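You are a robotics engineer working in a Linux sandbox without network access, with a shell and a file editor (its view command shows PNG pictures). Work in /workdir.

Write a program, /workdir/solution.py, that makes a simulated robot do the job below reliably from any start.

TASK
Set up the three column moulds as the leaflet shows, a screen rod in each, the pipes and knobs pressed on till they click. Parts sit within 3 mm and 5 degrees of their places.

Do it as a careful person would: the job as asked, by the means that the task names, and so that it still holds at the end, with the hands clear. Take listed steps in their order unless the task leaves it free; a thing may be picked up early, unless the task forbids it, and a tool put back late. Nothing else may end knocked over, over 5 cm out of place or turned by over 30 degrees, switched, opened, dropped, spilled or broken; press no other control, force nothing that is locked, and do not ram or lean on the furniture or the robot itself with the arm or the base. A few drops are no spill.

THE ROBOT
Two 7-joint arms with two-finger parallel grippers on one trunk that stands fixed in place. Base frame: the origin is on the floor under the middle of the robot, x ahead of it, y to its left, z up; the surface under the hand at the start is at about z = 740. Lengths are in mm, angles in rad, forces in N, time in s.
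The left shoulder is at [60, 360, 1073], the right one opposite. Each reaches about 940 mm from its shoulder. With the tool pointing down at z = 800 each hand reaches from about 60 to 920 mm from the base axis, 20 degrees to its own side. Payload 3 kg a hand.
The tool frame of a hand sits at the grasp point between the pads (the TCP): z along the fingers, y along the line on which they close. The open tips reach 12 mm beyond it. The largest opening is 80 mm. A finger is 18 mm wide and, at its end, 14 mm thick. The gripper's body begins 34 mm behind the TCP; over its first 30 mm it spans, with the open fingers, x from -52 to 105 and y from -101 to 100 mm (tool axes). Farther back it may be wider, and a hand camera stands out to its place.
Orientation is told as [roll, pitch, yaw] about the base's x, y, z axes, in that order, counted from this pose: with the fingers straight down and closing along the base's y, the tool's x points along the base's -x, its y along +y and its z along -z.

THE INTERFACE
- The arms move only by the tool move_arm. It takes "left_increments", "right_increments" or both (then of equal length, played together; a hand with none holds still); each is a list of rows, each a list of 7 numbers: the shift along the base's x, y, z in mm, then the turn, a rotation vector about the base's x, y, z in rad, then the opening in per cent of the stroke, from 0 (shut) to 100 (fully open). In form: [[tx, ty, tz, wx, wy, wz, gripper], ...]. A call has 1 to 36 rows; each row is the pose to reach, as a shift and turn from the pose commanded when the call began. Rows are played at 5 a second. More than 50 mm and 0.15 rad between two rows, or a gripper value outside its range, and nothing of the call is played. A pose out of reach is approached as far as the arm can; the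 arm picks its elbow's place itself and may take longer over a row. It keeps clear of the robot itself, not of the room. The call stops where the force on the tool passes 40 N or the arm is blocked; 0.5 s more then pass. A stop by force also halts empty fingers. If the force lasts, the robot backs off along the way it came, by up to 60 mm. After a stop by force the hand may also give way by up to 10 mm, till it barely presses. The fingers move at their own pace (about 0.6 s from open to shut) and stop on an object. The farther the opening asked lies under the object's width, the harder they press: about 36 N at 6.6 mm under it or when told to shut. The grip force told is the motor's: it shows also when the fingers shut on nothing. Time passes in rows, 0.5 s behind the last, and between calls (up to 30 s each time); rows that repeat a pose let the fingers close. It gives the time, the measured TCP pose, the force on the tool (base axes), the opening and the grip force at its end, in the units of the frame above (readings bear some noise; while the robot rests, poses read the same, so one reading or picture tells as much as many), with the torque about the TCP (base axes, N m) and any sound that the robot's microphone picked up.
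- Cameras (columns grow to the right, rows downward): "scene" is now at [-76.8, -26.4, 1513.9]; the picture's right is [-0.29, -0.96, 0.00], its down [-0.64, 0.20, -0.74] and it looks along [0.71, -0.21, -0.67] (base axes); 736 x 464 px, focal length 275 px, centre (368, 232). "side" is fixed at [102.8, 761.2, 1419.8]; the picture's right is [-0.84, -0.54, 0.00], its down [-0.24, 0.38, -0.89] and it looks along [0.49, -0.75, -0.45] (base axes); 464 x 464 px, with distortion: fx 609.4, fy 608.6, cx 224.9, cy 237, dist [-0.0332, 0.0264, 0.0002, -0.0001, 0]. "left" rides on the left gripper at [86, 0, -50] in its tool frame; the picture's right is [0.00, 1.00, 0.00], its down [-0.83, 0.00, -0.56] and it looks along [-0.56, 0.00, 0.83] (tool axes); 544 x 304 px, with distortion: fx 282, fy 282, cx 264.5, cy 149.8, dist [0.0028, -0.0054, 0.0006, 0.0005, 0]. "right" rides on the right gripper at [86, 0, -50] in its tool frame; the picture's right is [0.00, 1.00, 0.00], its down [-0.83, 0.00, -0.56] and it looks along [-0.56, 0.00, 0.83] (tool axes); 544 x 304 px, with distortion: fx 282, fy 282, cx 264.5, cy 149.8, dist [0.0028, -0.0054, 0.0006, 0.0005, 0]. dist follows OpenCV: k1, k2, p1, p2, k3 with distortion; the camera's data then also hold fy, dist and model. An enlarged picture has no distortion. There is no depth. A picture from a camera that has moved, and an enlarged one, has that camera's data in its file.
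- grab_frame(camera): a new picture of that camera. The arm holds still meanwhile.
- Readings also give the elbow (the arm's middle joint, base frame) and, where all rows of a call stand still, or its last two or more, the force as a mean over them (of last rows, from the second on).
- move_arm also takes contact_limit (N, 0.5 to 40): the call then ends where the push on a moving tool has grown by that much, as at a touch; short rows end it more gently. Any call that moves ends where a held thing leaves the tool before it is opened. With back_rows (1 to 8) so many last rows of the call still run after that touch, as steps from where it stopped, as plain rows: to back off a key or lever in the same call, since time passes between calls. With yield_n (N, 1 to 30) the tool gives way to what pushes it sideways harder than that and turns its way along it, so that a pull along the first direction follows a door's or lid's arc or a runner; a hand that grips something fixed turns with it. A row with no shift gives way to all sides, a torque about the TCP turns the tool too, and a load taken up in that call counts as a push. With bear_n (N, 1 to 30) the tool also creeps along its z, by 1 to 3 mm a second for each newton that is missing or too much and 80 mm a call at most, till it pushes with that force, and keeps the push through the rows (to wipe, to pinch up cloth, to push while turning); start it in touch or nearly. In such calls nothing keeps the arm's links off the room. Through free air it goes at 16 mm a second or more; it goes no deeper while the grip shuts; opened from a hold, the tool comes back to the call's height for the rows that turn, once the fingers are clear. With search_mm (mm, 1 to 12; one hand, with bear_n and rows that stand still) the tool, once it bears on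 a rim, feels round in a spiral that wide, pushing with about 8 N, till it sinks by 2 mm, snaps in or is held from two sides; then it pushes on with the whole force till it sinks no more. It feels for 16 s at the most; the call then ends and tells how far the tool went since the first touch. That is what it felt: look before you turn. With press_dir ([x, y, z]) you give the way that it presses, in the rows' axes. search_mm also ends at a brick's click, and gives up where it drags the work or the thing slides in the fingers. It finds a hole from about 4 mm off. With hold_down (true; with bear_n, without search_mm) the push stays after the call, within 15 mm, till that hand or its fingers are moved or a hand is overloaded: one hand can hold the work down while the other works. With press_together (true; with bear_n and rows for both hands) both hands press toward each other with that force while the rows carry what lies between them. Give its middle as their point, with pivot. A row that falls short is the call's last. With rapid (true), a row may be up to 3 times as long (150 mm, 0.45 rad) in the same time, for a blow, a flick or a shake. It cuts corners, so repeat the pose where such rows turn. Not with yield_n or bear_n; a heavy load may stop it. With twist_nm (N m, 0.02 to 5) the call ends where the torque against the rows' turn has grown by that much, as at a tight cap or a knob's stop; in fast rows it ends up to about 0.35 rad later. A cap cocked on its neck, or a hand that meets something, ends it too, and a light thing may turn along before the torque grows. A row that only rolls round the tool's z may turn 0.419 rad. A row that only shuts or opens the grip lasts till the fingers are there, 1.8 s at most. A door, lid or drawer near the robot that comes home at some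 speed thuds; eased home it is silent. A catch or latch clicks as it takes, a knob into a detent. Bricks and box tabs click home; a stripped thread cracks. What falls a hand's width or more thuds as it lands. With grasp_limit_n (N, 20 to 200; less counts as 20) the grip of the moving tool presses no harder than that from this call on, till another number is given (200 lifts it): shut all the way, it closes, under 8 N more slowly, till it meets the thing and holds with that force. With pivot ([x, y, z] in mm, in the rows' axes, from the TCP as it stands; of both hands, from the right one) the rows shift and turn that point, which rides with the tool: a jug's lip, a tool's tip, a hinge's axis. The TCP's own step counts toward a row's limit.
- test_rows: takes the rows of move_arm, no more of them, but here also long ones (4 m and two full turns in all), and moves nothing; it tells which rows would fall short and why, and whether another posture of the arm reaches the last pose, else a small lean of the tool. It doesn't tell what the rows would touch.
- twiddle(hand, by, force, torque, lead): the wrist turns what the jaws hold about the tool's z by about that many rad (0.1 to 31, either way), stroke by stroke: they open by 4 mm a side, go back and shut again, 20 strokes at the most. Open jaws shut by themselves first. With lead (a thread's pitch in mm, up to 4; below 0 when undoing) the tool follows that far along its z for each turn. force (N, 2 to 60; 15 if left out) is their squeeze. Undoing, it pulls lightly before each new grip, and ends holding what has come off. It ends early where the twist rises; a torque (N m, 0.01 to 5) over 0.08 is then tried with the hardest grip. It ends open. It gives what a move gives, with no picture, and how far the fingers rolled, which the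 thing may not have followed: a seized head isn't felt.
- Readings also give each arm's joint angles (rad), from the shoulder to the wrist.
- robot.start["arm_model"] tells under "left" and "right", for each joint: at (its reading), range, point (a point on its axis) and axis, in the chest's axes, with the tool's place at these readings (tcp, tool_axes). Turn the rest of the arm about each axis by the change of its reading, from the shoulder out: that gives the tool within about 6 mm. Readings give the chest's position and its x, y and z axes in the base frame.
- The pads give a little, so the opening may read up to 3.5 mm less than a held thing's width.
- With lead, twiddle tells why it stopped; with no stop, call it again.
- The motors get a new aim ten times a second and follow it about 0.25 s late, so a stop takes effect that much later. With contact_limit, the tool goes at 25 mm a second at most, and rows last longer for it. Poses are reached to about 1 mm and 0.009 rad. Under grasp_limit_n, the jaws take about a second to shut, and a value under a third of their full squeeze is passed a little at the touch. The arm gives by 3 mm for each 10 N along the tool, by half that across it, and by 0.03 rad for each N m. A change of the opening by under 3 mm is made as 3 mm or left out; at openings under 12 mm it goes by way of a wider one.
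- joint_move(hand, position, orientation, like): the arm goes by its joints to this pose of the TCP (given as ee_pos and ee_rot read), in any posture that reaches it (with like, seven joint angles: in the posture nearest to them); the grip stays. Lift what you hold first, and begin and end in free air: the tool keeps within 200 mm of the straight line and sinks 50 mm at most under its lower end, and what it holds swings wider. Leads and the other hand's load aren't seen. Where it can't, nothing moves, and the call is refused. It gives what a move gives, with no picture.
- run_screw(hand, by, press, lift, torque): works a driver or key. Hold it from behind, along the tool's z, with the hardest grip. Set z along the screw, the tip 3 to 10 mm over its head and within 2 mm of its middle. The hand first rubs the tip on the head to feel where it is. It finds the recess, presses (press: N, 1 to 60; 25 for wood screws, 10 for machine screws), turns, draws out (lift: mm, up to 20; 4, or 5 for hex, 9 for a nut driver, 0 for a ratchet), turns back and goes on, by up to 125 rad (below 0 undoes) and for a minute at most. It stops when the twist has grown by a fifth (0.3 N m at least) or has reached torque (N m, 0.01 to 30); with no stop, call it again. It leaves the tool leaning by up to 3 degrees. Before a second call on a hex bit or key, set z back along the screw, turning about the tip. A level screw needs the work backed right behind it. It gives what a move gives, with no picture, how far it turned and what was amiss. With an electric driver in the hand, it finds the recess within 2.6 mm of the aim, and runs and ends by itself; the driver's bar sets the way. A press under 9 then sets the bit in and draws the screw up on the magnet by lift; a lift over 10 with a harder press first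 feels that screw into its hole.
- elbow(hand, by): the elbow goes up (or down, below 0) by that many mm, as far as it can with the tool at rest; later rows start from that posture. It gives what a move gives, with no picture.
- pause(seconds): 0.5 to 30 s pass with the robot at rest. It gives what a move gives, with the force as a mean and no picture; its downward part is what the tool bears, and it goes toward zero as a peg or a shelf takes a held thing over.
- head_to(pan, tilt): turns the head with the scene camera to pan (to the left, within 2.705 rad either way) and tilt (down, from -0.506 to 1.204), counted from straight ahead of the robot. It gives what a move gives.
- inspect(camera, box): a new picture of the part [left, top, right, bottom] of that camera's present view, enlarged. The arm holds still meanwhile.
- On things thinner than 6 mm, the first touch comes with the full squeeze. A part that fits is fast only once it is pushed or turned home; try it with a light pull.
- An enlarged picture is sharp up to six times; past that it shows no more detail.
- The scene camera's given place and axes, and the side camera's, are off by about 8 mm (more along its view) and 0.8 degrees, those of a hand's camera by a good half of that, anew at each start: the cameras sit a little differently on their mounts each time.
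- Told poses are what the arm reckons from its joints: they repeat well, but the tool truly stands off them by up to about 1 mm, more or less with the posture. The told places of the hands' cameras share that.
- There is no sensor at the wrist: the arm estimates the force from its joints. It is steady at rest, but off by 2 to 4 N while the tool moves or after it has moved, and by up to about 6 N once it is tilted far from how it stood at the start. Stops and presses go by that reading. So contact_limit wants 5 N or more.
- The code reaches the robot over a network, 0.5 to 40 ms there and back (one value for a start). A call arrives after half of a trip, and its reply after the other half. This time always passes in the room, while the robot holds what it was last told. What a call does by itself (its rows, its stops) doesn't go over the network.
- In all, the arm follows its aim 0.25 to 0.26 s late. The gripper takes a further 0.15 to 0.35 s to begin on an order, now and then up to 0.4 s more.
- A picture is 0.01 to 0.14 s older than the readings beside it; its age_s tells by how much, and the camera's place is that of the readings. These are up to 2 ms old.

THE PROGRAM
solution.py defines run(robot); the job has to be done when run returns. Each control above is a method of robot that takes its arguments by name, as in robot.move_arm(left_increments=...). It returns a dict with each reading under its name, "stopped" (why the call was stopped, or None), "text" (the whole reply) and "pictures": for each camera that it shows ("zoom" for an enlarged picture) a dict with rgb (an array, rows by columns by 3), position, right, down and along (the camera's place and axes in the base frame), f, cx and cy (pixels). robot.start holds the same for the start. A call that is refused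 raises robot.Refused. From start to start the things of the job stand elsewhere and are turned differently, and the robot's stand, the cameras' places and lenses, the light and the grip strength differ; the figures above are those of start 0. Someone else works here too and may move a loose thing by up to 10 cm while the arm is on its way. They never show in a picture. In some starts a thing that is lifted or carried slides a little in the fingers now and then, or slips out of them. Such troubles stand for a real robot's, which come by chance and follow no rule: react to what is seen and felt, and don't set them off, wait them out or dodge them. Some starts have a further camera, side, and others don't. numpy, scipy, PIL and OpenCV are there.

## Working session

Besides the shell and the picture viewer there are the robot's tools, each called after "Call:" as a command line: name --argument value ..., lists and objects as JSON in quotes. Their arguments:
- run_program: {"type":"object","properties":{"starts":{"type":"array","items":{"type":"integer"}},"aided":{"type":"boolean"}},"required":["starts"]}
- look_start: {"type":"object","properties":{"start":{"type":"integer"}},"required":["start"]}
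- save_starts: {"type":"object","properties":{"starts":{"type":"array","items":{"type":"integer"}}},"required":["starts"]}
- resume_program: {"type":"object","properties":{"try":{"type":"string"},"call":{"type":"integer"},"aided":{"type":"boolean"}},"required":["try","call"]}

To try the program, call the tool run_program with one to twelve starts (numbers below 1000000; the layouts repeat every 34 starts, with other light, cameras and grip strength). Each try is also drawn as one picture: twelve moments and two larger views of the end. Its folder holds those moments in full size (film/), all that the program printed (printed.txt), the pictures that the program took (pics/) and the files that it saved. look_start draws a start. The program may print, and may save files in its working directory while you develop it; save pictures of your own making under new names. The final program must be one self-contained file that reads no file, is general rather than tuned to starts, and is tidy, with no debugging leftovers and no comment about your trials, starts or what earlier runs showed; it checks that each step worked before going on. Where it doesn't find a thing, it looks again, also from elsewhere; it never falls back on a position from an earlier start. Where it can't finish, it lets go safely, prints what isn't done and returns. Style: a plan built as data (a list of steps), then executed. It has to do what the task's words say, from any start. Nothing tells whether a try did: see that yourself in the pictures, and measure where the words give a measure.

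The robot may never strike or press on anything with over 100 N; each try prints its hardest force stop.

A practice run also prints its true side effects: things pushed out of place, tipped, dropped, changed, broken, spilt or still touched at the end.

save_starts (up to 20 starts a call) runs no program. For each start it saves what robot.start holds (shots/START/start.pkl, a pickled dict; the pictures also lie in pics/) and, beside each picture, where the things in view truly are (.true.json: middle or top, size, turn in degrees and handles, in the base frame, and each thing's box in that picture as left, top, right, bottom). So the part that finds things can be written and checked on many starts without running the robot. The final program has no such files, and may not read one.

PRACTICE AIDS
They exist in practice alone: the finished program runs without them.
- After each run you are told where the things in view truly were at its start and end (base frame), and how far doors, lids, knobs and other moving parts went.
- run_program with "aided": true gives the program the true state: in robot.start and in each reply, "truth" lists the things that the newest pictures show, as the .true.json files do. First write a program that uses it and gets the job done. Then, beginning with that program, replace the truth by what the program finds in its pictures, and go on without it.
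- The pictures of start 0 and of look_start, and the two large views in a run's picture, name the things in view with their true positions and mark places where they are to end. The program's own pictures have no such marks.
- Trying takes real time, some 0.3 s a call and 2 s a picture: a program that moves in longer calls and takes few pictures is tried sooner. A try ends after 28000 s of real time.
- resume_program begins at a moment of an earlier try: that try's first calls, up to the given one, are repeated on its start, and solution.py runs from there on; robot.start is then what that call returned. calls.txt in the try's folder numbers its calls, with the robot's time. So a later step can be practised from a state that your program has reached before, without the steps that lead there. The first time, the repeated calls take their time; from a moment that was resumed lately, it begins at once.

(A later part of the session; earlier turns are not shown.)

```bash
cd /workdir; cat src/e_plan.py; cat dev/t49.py; cat dev/t47.py
```

```text
# ---------------------------------------------------------------- choosing grasps

# One carry: the part, taken at `source` by an arm whose tool has the pose `grip` in the part's
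# frame, and brought to `goal`, which is either its place or a free spot on the bench.
Leg = namedtuple("Leg", "cost arm thing hold grip source goal final")
LEANS = (0.0, 0.17, -0.17, 0.32, -0.32, 0.47, -0.47, 0.6, -0.6)
STEEP_LEANS = (0.67, 0.74, 0.82)
FINE_LEANS = sorted(np.arange(-0.8375, 0.85, 0.025), key=abs)
ROLLS = (0.0, 0.2, -0.2, 0.35, -0.35, 0.5, -0.5)
LEAN_COST, CARRY_COST, STEEPEST, NEAR_SEAT = 40.0, 45.0, 1.3, 170.0


def grip_of(hold, lean):
    """The tool's pose in a standing part's frame."""
    tips = 12 * np.cos(lean) + 9 * abs(np.sin(lean))
    middle = shift(0, hold.y, hold.low + tips) @ spin(z=hold.yaw)
    return middle @ tool_pose(np.sign(lean) * hold.short, 0, 0, lean=lean)


def fallen_grips(part):
    """Yields the ways to take a fallen part so that leaning the hand turns it toward upright."""
    shape, poses = part.shape, [part.pose]
    if shape is PIPE:
        poses.append(part.pose @ shift(z=shape.height) @ spin(y=np.pi))
    upside_down = tilt_of(part.pose) > 3.0
    for pose, hold, roll in product(poses, shape.waists, ROUND[::4] if upside_down else ROLLS):
        heading, tilt = np.arctan2(pose[1, 2], pose[0, 2]), tilt_of(pose)
        pose = shift(*place_of(pose)) @ spin(z=heading) @ spin(y=tilt) @ spin(z=roll)
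        up = pose[2, :3] * (1, 0, 1)
        for lean, yaw in product(np.radians(range(-56, 57, 7)), (0, np.pi)):
            grip = shift(z=hold.low + 12) @ spin(y=-tilt) @ tool_pose(0, 0, 0, yaw, lean)
            lift = lift_off_bench(pose @ grip, opening_of(hold))
            grip = shift(*lift * up / (up @ up)) @ grip
            if (lift < (14 if upside_down else 8.5)
                    and box_gap(apply(inv(grip), shape.cloud), BODY) > 3):
                cost = LEAN_COST * tilt_of(pose @ grip @ DOWN) + 1.5 * lift
                yield cost + 15 * shape.waists.index(hold), pose, grip, hold


def opening_of(hold):
    return min(hold.width + 2 * hold.gap, WIDEST)


def cheapest(legs):
    return min(filter(None, legs), key=lambda leg: leg.cost, default=None)


class Planner:
    """Finds the next carry that brings a part to its place, or nearer to it.

    For a part in a tight corner it tries more leans and higher holds, and leaves less room.
    """

    def __init__(self, bench, arms, tight=False):
        self.bench, self.arms, self.tight = bench, arms, tight
        self.least_gap = 0.1 if tight else 2.5

    def stance(self, arm, turns, pose, hold, grip, cloud, other_end=None):
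        """The cost of the best way to hold a part at a pose, and the pose turned to suit it."""
        if norm(place_of(pose) - arm.shoulder) > STRETCH + FLANGE + 100:
            return None
        options = []
        for turn in turns:
            turned = pose @ spin(z=turn)
            tool = turned @ grip
            slack, (yaw, off) = arm.slack(tool), arm.yaw(tool)
            outward = yaw - np.arctan2(*(tool[:3, 3] - arm.shoulder)[1::-1])
            swing = 0.0 if other_end is None else yaw - arm.yaw(other_end @ grip)[0]
            if slack > 1.5 and off < YAW_PLAY and not self.bench.blocks(tool):
                strain = 0.4 * max(25 - slack, 0) + 40 * ramp(arm.bend(tool), 0.35, -0.15)
                strain += 2 * LEAN_COST * max(tilt_of(tool @ DOWN) - tilt_of(grip @ DOWN), 0)
                options.append((strain + 2 * abs(outward) + swing ** 2, turned))
        best, near = None, cloud[norm(cloud[:, :2] - pose[:2, 3], axis=1) < 400]
        for cost, turned in sorted(options, key=lambda option: option[0]):
            if best and cost > best[0]:
                break
            gap = arm.clearance(turned @ grip, opening_of(hold), near)
            cost += 0.04 * (FAR - gap) ** 2 + 4 * max(8 - gap, 0)
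            if gap > self.least_gap and (best is None or cost < best[0]):
                best = cost, turned
        return best

    def puts(self, shape, seat):
        """The ways to hold a part in its place, the best first."""
        cloud, legs = self.bench.cloud(), []
        holds = [hold for hold in shape.holds if hold.final]
        for lean, arm, hold in product(LEANS, self.arms, holds):
            grip = grip_of(hold, lean)
            put = self.stance(arm, shape.turns, seat, hold, grip, cloud)
            if put:
                cost = put[0] + LEAN_COST * abs(lean) + 3 * holds.index(hold)
                legs.append(Leg(cost, arm, None, hold, grip, None, put[1], True))
        return sorted(legs, key=lambda leg: leg.cost)

    def direct(self, thing, pose, puts):
        """The best carry from a pose on the bench straight to the part's place."""
        cloud, best = self.bench.cloud([thing]), None
        for put in puts:
            if best and put.cost > best.cost:
                break
            take = self.stance(put.arm, thing.shape.turns, pose, put.hold, put.grip, cloud,
                               put.goal)
            if take:
                leg = put._replace(cost=put.cost + take[0], thing=thing, source=take[1])
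                best = cheapest([best, leg])
        return best

    def takes(self, thing, cloud):
        """The ways to pick a part up at all, the best first."""
        shape, legs = thing.shape, []
        if thing.fallen():
            turns, ways = [0.0], fallen_grips(thing)
        else:
            turns, leans, holds = shape.turns, LEANS + STEEP_LEANS, shape.holds
            if self.tight:
                leans = FINE_LEANS
                holds = [hold._replace(gap=7, low=hold.low + 2) for hold in holds]
            ways = [(LEAN_COST * abs(lean) + hold.short, thing.pose, grip_of(hold, lean), hold)
                    for lean, hold in product(leans, holds)]
        for (cost, pose, grip, hold), arm in product(ways, self.arms):
            cost += 10 * self.arms.index(arm)
            if legs and not thing.fallen() and cost > cheapest(legs).cost + 15:
                continue
            take = self.stance(arm, turns, pose, hold, grip, cloud)
            if take:
                legs.append(Leg(cost + take[0], arm, thing, hold, grip, take[1], None, False))
        return sorted(legs, key=lambda leg: leg.cost)

    def spots(self, thing, tilt, cloud):
        """Free poses on the bench for a part at a tilt, the near and roomy ones first."""
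        bench, shape, found = self.bench, thing.shape, []
        foot = apply(shape.lie(tilt), shape.cloud[::max(1, len(shape.cloud) // 80)]) * (1, 1, 0)
        if shape.round:
            foot = np.vstack([foot, circle(norm(foot, axis=1).max(), 0)])
        others, clutter = cKDTree(cloud[:, :2]), cKDTree(bench.clutter[:, :2])
        yaws = [0.0] if shape.round else np.radians([0, 30, -30, 60, -60, 90])
        for x, y, yaw in product(XS[::12], YS[::12], yaws):
            pose = shift(x, y, BENCH) @ spin(z=yaw)
            points = apply(pose, foot)
            if bench.holds(points, 20).all():
                room = min(tree.query(points[:, :2], distance_upper_bound=110)[0].min() - margin
                           for tree, margin in ((others, 0), (clutter, 25)))
                if room > 20:
                    way = 0.1 * distance(pose, thing.pose) + 10 * abs(yaw)
                    found.append((way - min(room, 70), pose))
        return [pose for _, pose in sorted(found, key=lambda pair: pair[0])]

    def landings(self, take, tilt, spots, cloud):
        """Yields carries that leave a part at one of some spots, as low as the hand allows."""
        lie = take.thing.shape.lie(tilt)
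        lie = shift(z=lift_off_bench(shift(z=BENCH) @ lie @ take.grip, opening_of(take.hold))) @ lie
        for k, spot in enumerate(spots):
            turns = take.thing.shape.turns
            if take.thing.fallen() and tilt == tilt_of(take.thing.pose):
                # A lying part is raised most easily when its top points to the shoulder.
                inward = np.arctan2(*(take.arm.shoulder - place_of(spot))[1::-1])
                turns = inward + np.linspace(-0.6, 0.6, 7)
            put = self.stance(take.arm, turns, spot, take.hold, lie @ take.grip, cloud,
                              take.source @ inv(lie))
            if put:
                cost = take.cost + put[0] + 0.03 * distance(spot, take.source)
                yield k, take._replace(cost=CARRY_COST + cost, goal=put[1] @ lie)

    def relay(self, thing, worth):
        """The best carry to a free spot, given what it costs to go on from each spot."""
        cloud, legs, onward = self.bench.cloud([thing]), [], {}
        tilt = tilt_of(thing.pose) * thing.fallen()
        spots = self.spots(thing, tilt, cloud)
        for take in self.takes(thing, cloud)[:6]:
            for k, leg in self.landings(take, tilt, spots, cloud):
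                if k not in onward:
                    onward[k] = worth(leg.goal)
                if onward[k] is not None:
                    legs.append(leg._replace(cost=leg.cost + onward[k]))
                if len(legs) >= 10:
                    break
            if legs:
                break
        return cheapest(legs)

    def tipping(self, part, takes, tilts):
        """The best carry that leaves a fallen part at one of some tilts."""
        cloud, options = self.bench.cloud([part]), []
        spots = {tilt: self.spots(part, tilt, cloud)[:60] for tilt in tilts}
        for take, tilt in product(takes, tilts):
            tool = shift(z=BENCH) @ part.shape.lie(tilt) @ take.grip
            lift, lean = lift_off_bench(tool, opening_of(take.hold)), tilt_of(tool @ DOWN)
            if lift < 9 and lean < STEEPEST:
                options.append((take.cost + 100 * tilt + 2 * lift + LEAN_COST * lean ** 2,
                                take, tilt))
        for _, take, tilt in sorted(options, key=lambda option: option[0])[:40]:
            legs = [leg for _, leg in islice(self.landings(take, tilt, spots[tilt], cloud), 6)]
            for leg in sorted(legs, key=lambda leg: leg.cost)[:2]:
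                if leg.arm.reaches([leg.source @ leg.grip, leg.goal @ leg.grip]):
                    return leg
        return None

    def righting(self, part):
        """The best carry that turns a fallen part upright, or else as near to that as can be."""
        shape, now = part.shape, tilt_of(part.pose)
        takes = self.takes(part, self.bench.cloud([part]))
        lower = [lie + over for lie in shape.lies for over in (0, 0.08)
                 if shape.sway < lie < now - 0.3]
        for tilts in (np.linspace(0, shape.sway, 4), lower, [now]):
            leg = self.tipping(part, takes, tilts)
            if leg:
                return leg
        return self.clear_way(part)

    def refuge(self, arm):
        """A free spot for the part that an arm holds."""
        part, cloud = Thing(arm.load.shape, arm.pose() @ arm.held), self.bench.cloud()
        take = Leg(0.0, arm, part, arm.hold, inv(arm.held), part.pose, None, False)
        tilt = tilt_of(part.pose) * (part.fallen() and arm.load.fallen())
        legs = self.landings(take, tilt, self.spots(part, tilt, cloud), cloud)
        best = cheapest(leg for _, leg in islice(legs, 10))
        if best is None:
            raise Stuck(f"there is no room to set the {part.shape.name} down")
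        return best.goal

    def clear_way(self, part):
        """The best carry that takes another loose part out of the way of this one."""
        others = [other for other in self.bench.loose() if other is not part]

        def gap(take, other, pose):
            return take.arm.clearance(take.source @ take.grip, opening_of(take.hold),
                                      apply(pose, other.shape.cloud))

        def blockers(take):
            return [other for other in others if gap(take, other, other.pose) <= self.least_gap]

        takes = sorted(self.takes(part, self.bench.cloud(self.bench.loose())),
                       key=lambda take: take.cost + CARRY_COST * len(blockers(take)))
        for take in takes[:4]:
            rest = take.cost + CARRY_COST * len(blockers(take))
            best = cheapest(self.relay(other, lambda spot: rest if gap(take, other, spot) > FAR - 1
                                       else None) for other in blockers(take))
            if best:
                return best
        return None

    def placing(self, parts, puts):
        """The best carry that takes one of some standing parts to its place, or nearer to it."""
        best = cheapest(self.direct(part, part.pose, puts) for part in parts)
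        if best and best.cost < puts[0].cost + CARRY_COST:
            return best
        for part in parts:
            def onward(spot):
                leg = self.direct(part, spot, puts)
                return leg and leg.cost

            best = cheapest([best, self.relay(part, onward)])
        return best or cheapest(self.clear_way(part) for part in parts)

    def shut_in(self, shape, seat):
        """The loose parts that a hand could no longer get at with a part in this seat."""
        now = self.bench.cloud(self.bench.loose())
        then = np.vstack([now, apply(seat, shape.cloud)])
        return [part for part in self.bench.loose() if distance(part.pose, seat) < NEAR_SEAT
                and not self.takes(part, then) and self.takes(part, now)]

    def next_leg(self, shape, seat):
        puts, footprint = self.puts(shape, seat), cKDTree(apply(seat, shape.cloud)[:, :2])

        def gap(part):
            return footprint.query(part.cloud()[:, :2])[0].min()

        def take_away(part):
            return self.relay(part, lambda spot: 0 if distance(spot, seat) > NEAR_SEAT else None)

        nearest, parts = min(self.bench.loose(), key=gap, default=None), self.bench.loose(shape)
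        if nearest and (not puts or gap(nearest) < 3):
            return take_away(nearest)
        standing, leg = [part for part in parts if not part.fallen()], None
        for part in self.shut_in(shape, seat):
            leg = leg or (self.placing([part], puts) if part in standing
                          else take_away(part) or self.clear_way(part))
        leg = leg or self.placing(standing, puts)
        for part in filter(Thing.fallen, parts):
            leg = leg or self.righting(part)
        return leg
exec(open('dev/off.py').read())
rng=np.random.default_rng(0); first={BUNG:0,PIPE:3,ROD:7,LID:10}
names=sys.argv[1].split(',')
for shape,k in first.items():
    if shape.name not in names: continue
    n=0; bad=[]; used=Counter()
    for d in sorted(glob.glob('runs/057_*'))[::2]:
        S=sorted(glob.glob(d+'/state_*.pkl')); j=load(S[k]); b=j.bench
        fixed=b.cloud(b.loose()); low=cKDTree(fixed[fixed[:,2]>BENCH+3,:2])
        for part in b.loose(shape):
            for _ in range(25):
                r,a=rng.uniform(40,100),rng.uniform(0,6.283)
                t=Thing(shape,shift(r*np.cos(a),r*np.sin(a))@part.pose)
                R=norm(shape.corners[:,:2],axis=1).max()
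                if low.query(t.pose[:2,3])[0]<R+12 or not b.holds(t.cloud(),8).all(): continue
                n+=1
                if t.pose[0,3]<800 and t.pose[1,3]>-660 and t.pose[1,3]<40: continue
                T=Planner(b,j.arms).takes(t,fixed) or Planner(b,j.arms,True).takes(t,fixed)
                if not T: bad.append((int(t.pose[0,3]),int(t.pose[1,3]),int(min(norm(shift(z=25)@t.pose@(0,0,0,1)-np.r_[a.shoulder,1]) for a in j.arms))))
                else: used[T[0].hold.short]+=1
    print(shape.name,len(bad),'of',n,dict(used),sorted(bad,key=lambda x:x[2]))
exec(open('dev/off.py').read())
d='runs/053_start288/'; j=load('runs/054_start288/state_0051.pkl'); cam=j.right.camera=Camera()
V0=pic(d+'pics/005_right.json',cam)
close=[pic(f,cam) for f in sorted(glob.glob(d+'pics/*_zoom.json'))[:4]]
V=[pic(d+'pics/%03d_right.json'%k,cam) for k in (17,20,22,24,27,29)]
base=Thing(BASE,shift(824.5,-310,740))
fit(close, [base], [], (10, 10, 0, 0, 0, 0.05), (12, 10, 8, 6, 4), camera_spread=(8, 8, 8, 0, 0, 0))
fit(close + V, [base], [], (3, 3, 0, 0, 0, 0.02), (4, 3, 2, 1, 0.7, 0.5, 0.5), camera_spread=(4, 4, 4, 0.01, 0.01, 0.01))
b=j.bench=Bench(base); b.search(V,0.7); b.find_edges(V); j.right.wall=b.right_end(); b.search(V,0.5); b.map_clutter(V)
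print(six(base.pose),six(cam.error),[k.name for k in KIT if b.missing(k)])
b.things=[t for t in b.things if t.shape not in (BUNG,PIPE,YOKE)]; j.placed={}
for st in PLAN[:6]:
    t=Thing(st.shape,j.seat(st)); t.seated=True; b.things.append(t); j.placed[st]=t
j.focus=shift(740,-280,850); j.origin=shift(*place_of(base.pose))
class Pk(pickle.Pickler):
    def persistent_id(s,o):
        if isinstance(o,Shape): return o.name
        if o is ROB: return 'robot'
        if o is Job: return 'class _Job'
        if isinstance(o,type) and globals().get(o.__name__) is o and o.__module__==Job.__module__: return 'class '+o.__name__
class R: pass
ROB=R()
for a in j.arms: a.robot=ROB
import os; os.makedirs('/tmp/st',exist_ok=True)
with open('/tmp/st/state_0237.pkl','wb') as h: Pk(h).dump(j)
```

```bash
cd /workdir; cat src/f_job.py
```

```text
# ---------------------------------------------------------------- the job

# A step sets one part at `y` along the base, with its foot `seat` above the base's foot. The part
# slides in over the last `entry` mm, round or into its `guide`; it is let go `drop` above its
# seat, after being pressed on if it `snaps`.
Step = namedtuple("Step", "shape y seat entry guide drop snaps")
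PLAN = ([Step(BUNG, y, 8, 10, BASE, 0, False) for y in SOCKETS]
        + [Step(PIPE, y, 30, 12, BUNG, 0, True) for y in SOCKETS]
        + [Step(YOKE, 0, 90, 50, PIPE, 5, False)]
        + [Step(ROD, y, 42, 98, PIPE, 0, False) for y in SOCKETS]
        + [Step(LID, y, 132, 52, PIPE, 0, False) for y in SOCKETS]
        + [Step(KNOB, y, 172, 12, LID, 0, True) for y in SOCKETS])

# Tool poses as x, y, z, yaw and lean: in the robot's frame to park and to find the base, and from
# the base's foot to calibrate a camera and to look over the bench.
PARKING = {"right": (500, -480, 1080), "left": (450, 430, 1100)}
LOOKOUTS = [(590, y, 1060) for y in (-320, -60, -580, 120)]
CLOSE_UPS = [(-25, -10, 220), (-35, -35, 230, 1.3), (-105, -10, 190, 0, -0.35),
             (-35, 15, 230, -1.3)]
SURVEY = [(-65, -250, 300), (-235, -270, 320), (-235, -10, 320), (-235, 250, 320),
          (-185, 430, 310), (-95, 220, 310)]
SECOND_SURVEY = [(-40, 290, 290, 0.5), (-130, 100, 270, 0.8), (-130, 0, 270, -0.8),
                 (-60, -330, 290, -0.5), (-330, -330, 300), (-330, -50, 300), (-330, 250, 300)]
INSPECTION = (-75, 0, 200)
LEFT_SURVEY = [(-225, 370, 310, -0.6), (-145, 350, 260, -1.2)]
IN_HAND = (1.2, 1.2, 3, 0.01, 0.06, 0.04)
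# Where a part is aimed, along the hand's x and y, after each time that it would not go in.
RETRIES = ((0, 0), (1.2, 0), (-1.2, 0), (0, 0), (0, 1.2), (0, -1.2))
# The yoke's way over the pipes' rims: toward the robot, along the base, height and tilt.
THREADING = ((6, 0, 7, 0.2), (6, 0, 1.5, 0.2), (-3.5, 0, 1.5, 0.2), (-3.5, 2, 1.5, 0.2),
             (-3.5, -2, 1.5, 0.2), (-3.5, 0, 1.5, 0.2), (-3, 0, -5, 0), (0, 0, -8, 0))
LINED_UP, ATTEMPTS = 3, 14


def sits(part, seat):
    off = norm(part.middle() - Thing(part.shape, seat).middle())
    return off < 3 and tilt_of(part.pose) < np.radians(5)


class Job:
    def __init__(self, robot):
        self.right, self.left = self.arms = Arm(robot, "right"), Arm(robot, "left")
        self.bench = self.origin = self.focus = None
        self.placed, self.clicked, self.rechecked, self.misses = {}, set(), set(), Counter()

    # -- getting to know the bench

    def park(self, arm):
        goal = tool_pose(*PARKING[arm.side])
        try:
            if not arm.is_at(goal):
                arm.travel(goal, self.bench)
        except Trouble:
            if not arm.cramped:
                raise
        if arm.cramped or arm.twist() > 0.3:
            arm.untwist(place_of(goal))

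    def keep_posture(self, arm):
        if arm.cramped or arm.twist() > 0.95:
            self.park(arm)

    def look_from(self, arm, origin, station, points=None):
        goal = arm.within_reach(origin @ tool_pose(*station), 5)
        self.keep_posture(arm)
        for _ in range(4 if self.bench else 0):
            if not arm.passes(goal, WIDEST, self.bench.cloud()):
                goal = arm.within_reach(shift(z=25) @ goal, 5)
        arm.travel(goal, self.bench, WIDEST)
        return arm.look(points)

    def find_base(self):
        for lookout in LOOKOUTS:
            self.right.travel(tool_pose(*lookout), None, WIDEST)
            view = self.right.look()
            for pose in candidates(view, BASE, [], most=3):
                trial = Thing(BASE, pose)
                fit([view], [trial], [], (10, 10, 8, 0, 0, 0.05), (12, 8, 5, 3, 2, 1.5))
                if view.match(trial, []).merit > 0.3:
                    return Thing(BASE, pose)
        raise Stuck("the base plate was not found")

    def survey(self):
        """Finds the base, calibrates the right camera on it, and finds all else on the bench."""
        self.park(self.left)
        self.park(self.right)
        base = self.find_base()
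        self.origin = self.focus = shift(*place_of(base.pose))
        close = [self.look_from(self.right, self.origin, station, base.cloud())
                 for station in CLOSE_UPS]
        views = [self.look_from(self.right, self.origin, station) for station in SURVEY]
        fit(close, [base], [], (10, 10, 0, 0, 0, 0.05), (12, 10, 8, 6, 4),
            camera_spread=(8, 8, 8, 0, 0, 0))
        fit(close + views, [base], [], (3, 3, 0, 0, 0, 0.02), (4, 3, 2, 1, 0.7, 0.5, 0.5),
            camera_spread=(4, 4, 4, 0.01, 0.01, 0.01))
        self.bench = Bench(base)
        self.bench.search(views, least=0.7)
        self.bench.find_edges(views)
        self.right.wall = self.bench.right_end()
        self.bench.search(views, least=0.5)
        views += self.search_bench()
        self.bench.map_clutter(views)

    def examine(self, *suspects, raised=False):
        """Looks closely and from three sides at what may be a part, to tell how it lies."""
        arm, views = self.right, []
        cloud = np.vstack([suspect.cloud()[::9] for suspect in suspects])
        x, y, _ = middle = suspects[0].middle()
        origin = shift(x, y, max(cloud[:, 2].max() - 110, BENCH))
        outward = np.arctan2(*(middle - arm.shoulder)[1::-1])
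        round_it = np.vstack([cloud + step for step in cuboid(*[(-22, 22)] * 3)])
        self.park(self.left)
        for turn in (-0.8, 0, 0.8):
            with suppress(Trouble):
                views.append(self.look_from(arm, origin @ spin(z=outward + turn), INSPECTION,
                                            round_it))
        if views:
            self.bench.identify(views, list(suspects), raised)

    def search_seats(self, within=np.inf):
        """Looks for missing parts in and over the open seats, where they may have dropped."""
        steps = [step for step in PLAN if step not in self.placed and self.guides(step)]
        for step in sorted(steps, key=lambda step: distance(self.seat(step), self.focus)):
            seat = self.seat(step)
            if self.bench.missing(step.shape) and distance(seat, self.focus) < within:
                heights = np.linspace(0, step.entry, step.entry // 9 + 1)
                self.examine(*(Thing(step.shape, shift(z=height) @ seat) for height in heights),
                             raised=True)

    def search_bench(self):
        """Looks from one station after another till the place of every part is known."""
        bench, views = self.bench, []
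        stations = sorted(SURVEY, key=lambda station: distance(
            self.origin @ shift(station[0] + 130, station[1]), self.focus)) + SECOND_SURVEY
        for station in stations:
            if not any(map(bench.missing, KIT)):
                break
            self.park(self.left)
            try:
                view = self.look_from(self.right, self.origin, station)
            except Trouble:
                continue
            views.append(view)
            bench.confirm([view], bench.loose())
            for shape in filter(bench.missing, KIT):
                for suspect in bench.suspects(view, shape)[:3]:
                    if bench.missing(shape) and bench.has_room(suspect):
                        self.examine(suspect)
        return views

    def find_missing(self):
        """Finds the parts that were moved or dropped, and counts those in their seats as placed."""
        self.search_seats(within=50)
        self.search_bench()
        self.search_seats()
        for step, part in product(PLAN, self.bench.loose()):
            if (part.shape is step.shape and step not in self.placed
                    and (step in self.clicked or not step.snaps) and sits(part, self.seat(step))):
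                part.pose, part.seated, self.placed[step] = self.seat(step), True, part

    def recheck(self):
        """Looks over the bench from other sides, in case something was mistaken before."""
        self.park(self.left)
        views = []
        for station in SECOND_SURVEY:
            with suppress(Trouble):
                views.append(self.look_from(self.right, self.origin, station))
        self.bench.confirm(views, self.bench.loose())
        self.bench.map_clutter(views)
        self.bench.blocked.clear()

    def calibrate_left(self):
        """Makes the left camera agree with what the right one has found."""
        views = [self.look_from(self.left, self.origin, station) for station in LEFT_SURVEY]
        things = [Thing(thing.shape, thing.pose) for thing in self.bench.things
                  if thing.shape in (BASE, BUNG, PIPE)]
        fit(views, things, things, (0.7, 0.7, 0.3, 0, 0, 0.003), (12, 10, 7, 5, 3, 2, 1.5, 1),
            camera_spread=(4, 4, 4, 0.01, 0.01, 0.01))

    # -- taking and setting down

    def sight(self, leg, things):
        """Makes sure that a part is still there, and tells the tool's pose for taking it."""
        bench, view = self.bench, leg.arm.look()
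        known = len(bench.things)
        bench.confirm([view], things)
        match = view.match(leg.thing, bench.things)
        if leg.thing in bench.things and match.seen > 0.2 and match.share < 0.5:
            bench.things.remove(leg.thing)
        if len(bench.things) < known:
            raise Trouble("a part is not where it was")
        return leg.thing.pose @ leg.grip

    def fetch(self, leg):
        arm, part, bench = leg.arm, leg.thing, self.bench
        part.pose = leg.source
        self.park(self.left if arm is self.right else self.right)
        if arm.camera.bench is None:
            self.calibrate_left()
        self.keep_posture(arm)
        bench.blocked.append(leg.source @ leg.grip)
        arm.travel(arm.cruising(leg.source @ leg.grip), bench, opening_of(leg.hold))
        grasp = self.sight(leg, bench.loose())
        room = arm.clearance(grasp, arm.opening, bench.cloud([part]))
        if room <= 0:
            raise Trouble(f"there is no room for the hand at the {part.shape.name}")
        gently = {"contact_limit": 15} if room < 10 else {}
        up, above = part.approach(), part.cloud()[:, 2].max() + 24 - arm.lowest(grasp)
        if above + 10 < arm.aim[2, 3] - grasp[2, 3]:
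            arm.go(shift(*above * up) @ grasp, **gently)
            grasp = self.sight(leg, [part])
        arm.nudge(shift(*above * up) @ grasp, **gently)
        untouched = arm.lower((place_of(arm.pose()) - place_of(grasp)) @ up, up)
        if untouched and norm(place_of(arm.pose()) - place_of(grasp)) > 1.5:
            arm.nudge(grasp)
        if (place_of(arm.pose()) - place_of(grasp)) @ up > 3:
            raise Trouble(f"the hand did not get down to the {part.shape.name}")
        arm.set_opening(0)
        bench.things.remove(part)
        if not arm.grips(leg.hold):
            arm.set_opening(opening_of(leg.hold))
            raise Trouble(f"the fingers missed the {part.shape.name}")
        bench.blocked.pop()
        held = inv(arm.pose()) @ grasp @ inv(leg.grip)
        held[1, 3] = inv(leg.grip)[1, 3]
        arm.load, arm.hold, arm.held = part, leg.hold, held

    def study_load(self, arm, view):
        """Measures how the part lies between the fingers, where it may have slid or swung."""
        shape, trials = arm.load.shape, []
        axes = shift(*place_of(view.tool)) @ spin(z=heading_of(view.tool))
        slides = np.arange(0, arm.leeway(), 6)
        for slips, enough in (([(0, 0)], 0.8), (product(slides, [0]), 0.6),
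                              (product(slides, (-0.3, -0.15, 0.15, 0.3)), 0.5)):
            for slide, swing in slips:
                part = Thing(shape, axes @ spin(y=swing) @ shift(z=-slide) @ inv(axes)
                             @ view.tool @ arm.held)
                fit([view], [part], [], IN_HAND, (4, 3, 2.5, 1.5, 0.8, 0.5, 0.4), frame=axes)
                match = view.match(part, [])
                trials.append((match.share - 0.008 * slide - 0.3 * abs(swing), match, part))
            _, match, part = max(trials, key=lambda trial: trial[0])
            if match.share > enough or match.seen < 0.2:
                break
        else:
            raise Trouble(f"the {shape.name} does not show between the fingers")
        arm.held = inv(view.tool) @ part.pose
        return part

    def let_go(self, arm, pose):
        part = arm.load
        arm.set_opening(opening_of(arm.hold))
        part.pose, arm.load = pose, None
        self.bench.things.append(part)
        clear = part.cloud()[:, 2].max() + 20 - arm.lowest(arm.aim)
        arm.go(arm.cruising(shift(z=clear) @ arm.aim))

    def set_down(self, arm, spot, doubtful=False):
        """Leaves a part on the bench; if there is doubt about how it then lies, it is examined."""
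        part, hover = arm.load, shift(z=25 + min(arm.leeway(), 36)) @ spot @ inv(arm.held)
        arm.travel(arm.within_reach(hover), self.bench)
        with suppress(Trouble):
            self.study_load(arm, arm.look(apply(arm.pose() @ arm.held, part.shape.cloud)))
        arm.nudge(shift(z=12) @ spot @ inv(arm.held))
        arm.lower(arm.load_above(spot))
        if arm.load_above(spot) > 6:
            raise Trouble(f"the {part.shape.name} touched something above the bench")
        self.let_go(arm, spot)
        if doubtful:
            self.focus = spot
            self.bench.things.remove(part)
            self.examine(part)

    # -- putting in place

    def seat(self, step):
        return self.bench.base.pose @ shift(0, step.y, step.seat)

    def guides(self, step):
        if step.guide is BASE:
            return [self.bench.base]
        return [thing for other, thing in self.placed.items() if other.shape is step.guide
                and (step.shape is YOKE or other.y == step.y)]

    def check_grip(self, arm, step, seat):
        """Makes sure that the part, as it now lies between the fingers, can still be put in."""
        tool = shift(z=step.drop) @ seat @ inv(arm.held)
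        slid = place_of(inv(arm.held))[2] - place_of(grip_of(arm.hold, tilt_of(tool @ DOWN)))[2]
        if (tilt_of(arm.pose() @ arm.held) > 0.12 or step.snaps and slid > 6 or arm.slack(tool) < 0
                or arm.clearance(tool, opening_of(arm.hold), self.bench.cloud()) < 0.5):
            raise Trouble(f"the {step.shape.name} has shifted in the fingers")

    def take_aim(self, arm, step, seat):
        """Looks at the part and its guides together, and tells where its seat truly is."""
        guides = [Thing(guide.shape, guide.pose) for guide in self.guides(step)]
        foot = step.shape.cloud[step.shape.cloud[:, 2] < 35]
        view = arm.look(np.vstack([apply(arm.pose() @ arm.held, foot),
                                   apply(shift(z=step.entry) @ seat, foot[foot[:, 2] < 5]),
                                   apply(seat @ shift(z=step.entry * (step.guide is PIPE)),
                                         circle(32, 0))]))
        part = self.study_load(arm, view)
        self.check_grip(arm, step, seat)
        others = [thing for thing in self.bench.things if thing not in self.guides(step)]
        fit([view], guides, [part, *guides, *others], (1.5, 1.5, 0.4, 0, 0, 0.002),
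            (3, 2, 1.2, 0.7, 0.5, 0.4))
        enough = 0.5 if step.shape is YOKE else 0.75
        moves = [apply(new.pose @ inv(old.pose), place_of(seat)) - place_of(seat)
                 for new, old in zip(guides, self.guides(step))
                 if view.match(new, [part, *guides, *others]).share > enough]
        return shift(*np.mean(moves or [np.zeros(3)], axis=0)) @ seat

    def line_up(self, arm, mouth):
        """Brings the part down to just above its mouth, taking out what the readings show amiss."""
        arm.nudge(shift(z=16) @ mouth @ inv(arm.held), contact_limit=12)
        for height in (10, 6, LINED_UP):
            arm.move(*place_of(mouth) + (0, 0, height) - place_of(arm.pose() @ arm.held),
                     contact_limit=12)

    def thread(self, arm, mouth):
        """Dips the yoke's near side past the pipes' rims and draws the pipes into its rings."""
        near = np.sign((arm.shoulder - place_of(mouth)) @ mouth[:3, 0])
        tool = shift(z=-LINED_UP) @ inv(mouth) @ arm.aim
        marks = [arm.aim] + [mouth @ shift(near * x, y, z) @ spin(y=near * tilt) @ tool
                             for x, y, z, tilt in THREADING]
        arm.play([pose for start, end in zip(marks, marks[1:])
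                  for pose in arm.sweep(start, end, pace=2.5)[1:] + [end]], contact_limit=14)
        arm.check_load()
        return arm.load_above(mouth) < THREADING[-1][2] + 1.8

    def enter(self, arm, step, goal):
        """Lowers the part from its mouth to its seat; tells whether it went in."""
        if step.shape is not YOKE or self.thread(arm, shift(z=step.entry) @ goal):
            arm.lower(arm.load_above(goal) - (step.drop or -1.5))
            if arm.load_above(goal) < step.drop + (5 if step.snaps else 2.5):
                return True
        arm.move(z=step.entry + 22 - arm.load_above(goal))
        return False

    def install(self, arm, step, seat):
        name = step.shape.name
        hover = step.entry + max(26, arm.leeway() + 10)
        arm.travel(arm.within_reach(shift(z=hover) @ seat @ inv(arm.held)), self.bench)
        arm.snapped = False
        for _ in range(4):
            goal = self.take_aim(arm, step, seat)
            aside = arm.aim[:3, :2] @ RETRIES[self.misses[step] % len(RETRIES)]
            self.line_up(arm, shift(*aside[:2], step.entry) @ goal)
            if self.enter(arm, step, goal):
                break
            self.misses[step] += 1
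        else:
            raise Trouble(f"the {name} would not go in")
        if step.snaps:
            arm.press()
            if not arm.snapped:
                raise Trouble(f"the {name} did not click")
            self.clicked.add(step)
            arm.move(*(place_of(goal) - place_of(arm.pose() @ arm.held))[:2])
        part = arm.load
        self.let_go(arm, seat)
        self.check_seat(arm, part)
        part.seated, self.placed[step] = True, part

    def check_seat(self, arm, part):
        """Looks whether a part sits in its place; if it does not seem to, it counts as missing."""
        view, trial = arm.look(part.cloud()), Thing(part.shape, part.pose)
        others = [thing for thing in self.bench.things if thing is not part]
        fit([view], [trial], others, (1.5, 1.5, 1, 0.02, 0.02, 0.01), (3, 2, 1.2, 0.7, 0.5))
        match = view.match(trial, others, metal=bool(part.shape.metal))
        if match.seen > 0.1 and not (match.share > 0.5 and sits(trial, part.pose)):
            self.bench.things.remove(part)
            raise Trouble(f"the {part.shape.name} does not show in its place")

    # -- working through the plan

    def free_hands(self):
        for arm in self.arms:
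            self.keep_posture(arm)
            if arm.load:
                self.set_down(arm, Planner(self.bench, self.arms).refuge(arm), doubtful=True)

    def advance(self, step):
        """Makes the one carry that brings a step nearest to being done."""
        release = shift(z=step.drop) @ self.seat(step)
        leg = (Planner(self.bench, self.arms).next_leg(step.shape, release)
               or Planner(self.bench, self.arms, tight=True).next_leg(step.shape, release))
        if leg is None:
            reason = f"no {step.shape.name} was found within reach"
            if step in self.rechecked:
                raise Stuck(reason)
            self.rechecked.add(step)
            self.recheck()
            raise Trouble(reason)
        try:
            self.fetch(leg)
            if leg.final:
                self.install(leg.arm, step, shift(z=-step.drop) @ leg.goal)
            else:
                self.set_down(leg.arm, leg.goal, doubtful=leg.thing.fallen())
        except Trouble:
            self.focus = leg.arm.pose()
            raise

    def perform(self, step):
        for _ in range(ATTEMPTS):
            try:
                self.free_hands()
                self.find_missing()
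                if step not in self.placed:
                    self.advance(step)
            except Trouble as trouble:
                print(f"Trying again, as {trouble}.")
            if step in self.placed:
                return
        raise Stuck(f"the {step.shape.name} could not be put in its place")

    def withdraw(self):
        """Sets down what is still held and takes the hands away."""
        for arm in self.arms:
            with suppress(Trouble, Stuck):
                self.free_hands()
            with suppress(Trouble):
                if arm.load:
                    arm.lower(arm.lowest(arm.pose()) - BENCH)
                    self.let_go(arm, arm.pose() @ arm.held)
            with suppress(Trouble):
                self.park(arm)


def run(robot):
    job = Job(robot)
    try:
        job.survey()
        for step in PLAN:
            job.perform(step)
    except (Trouble, Stuck, robot.Refused, ArithmeticError, ValueError) as reason:
        print(f"Giving up, as {reason}.")
    job.withdraw()
    for step in PLAN:
        if step not in job.placed:
            print(f"Not done: the {step.shape.name} at {step.y:+.0f} mm along the base.")
```

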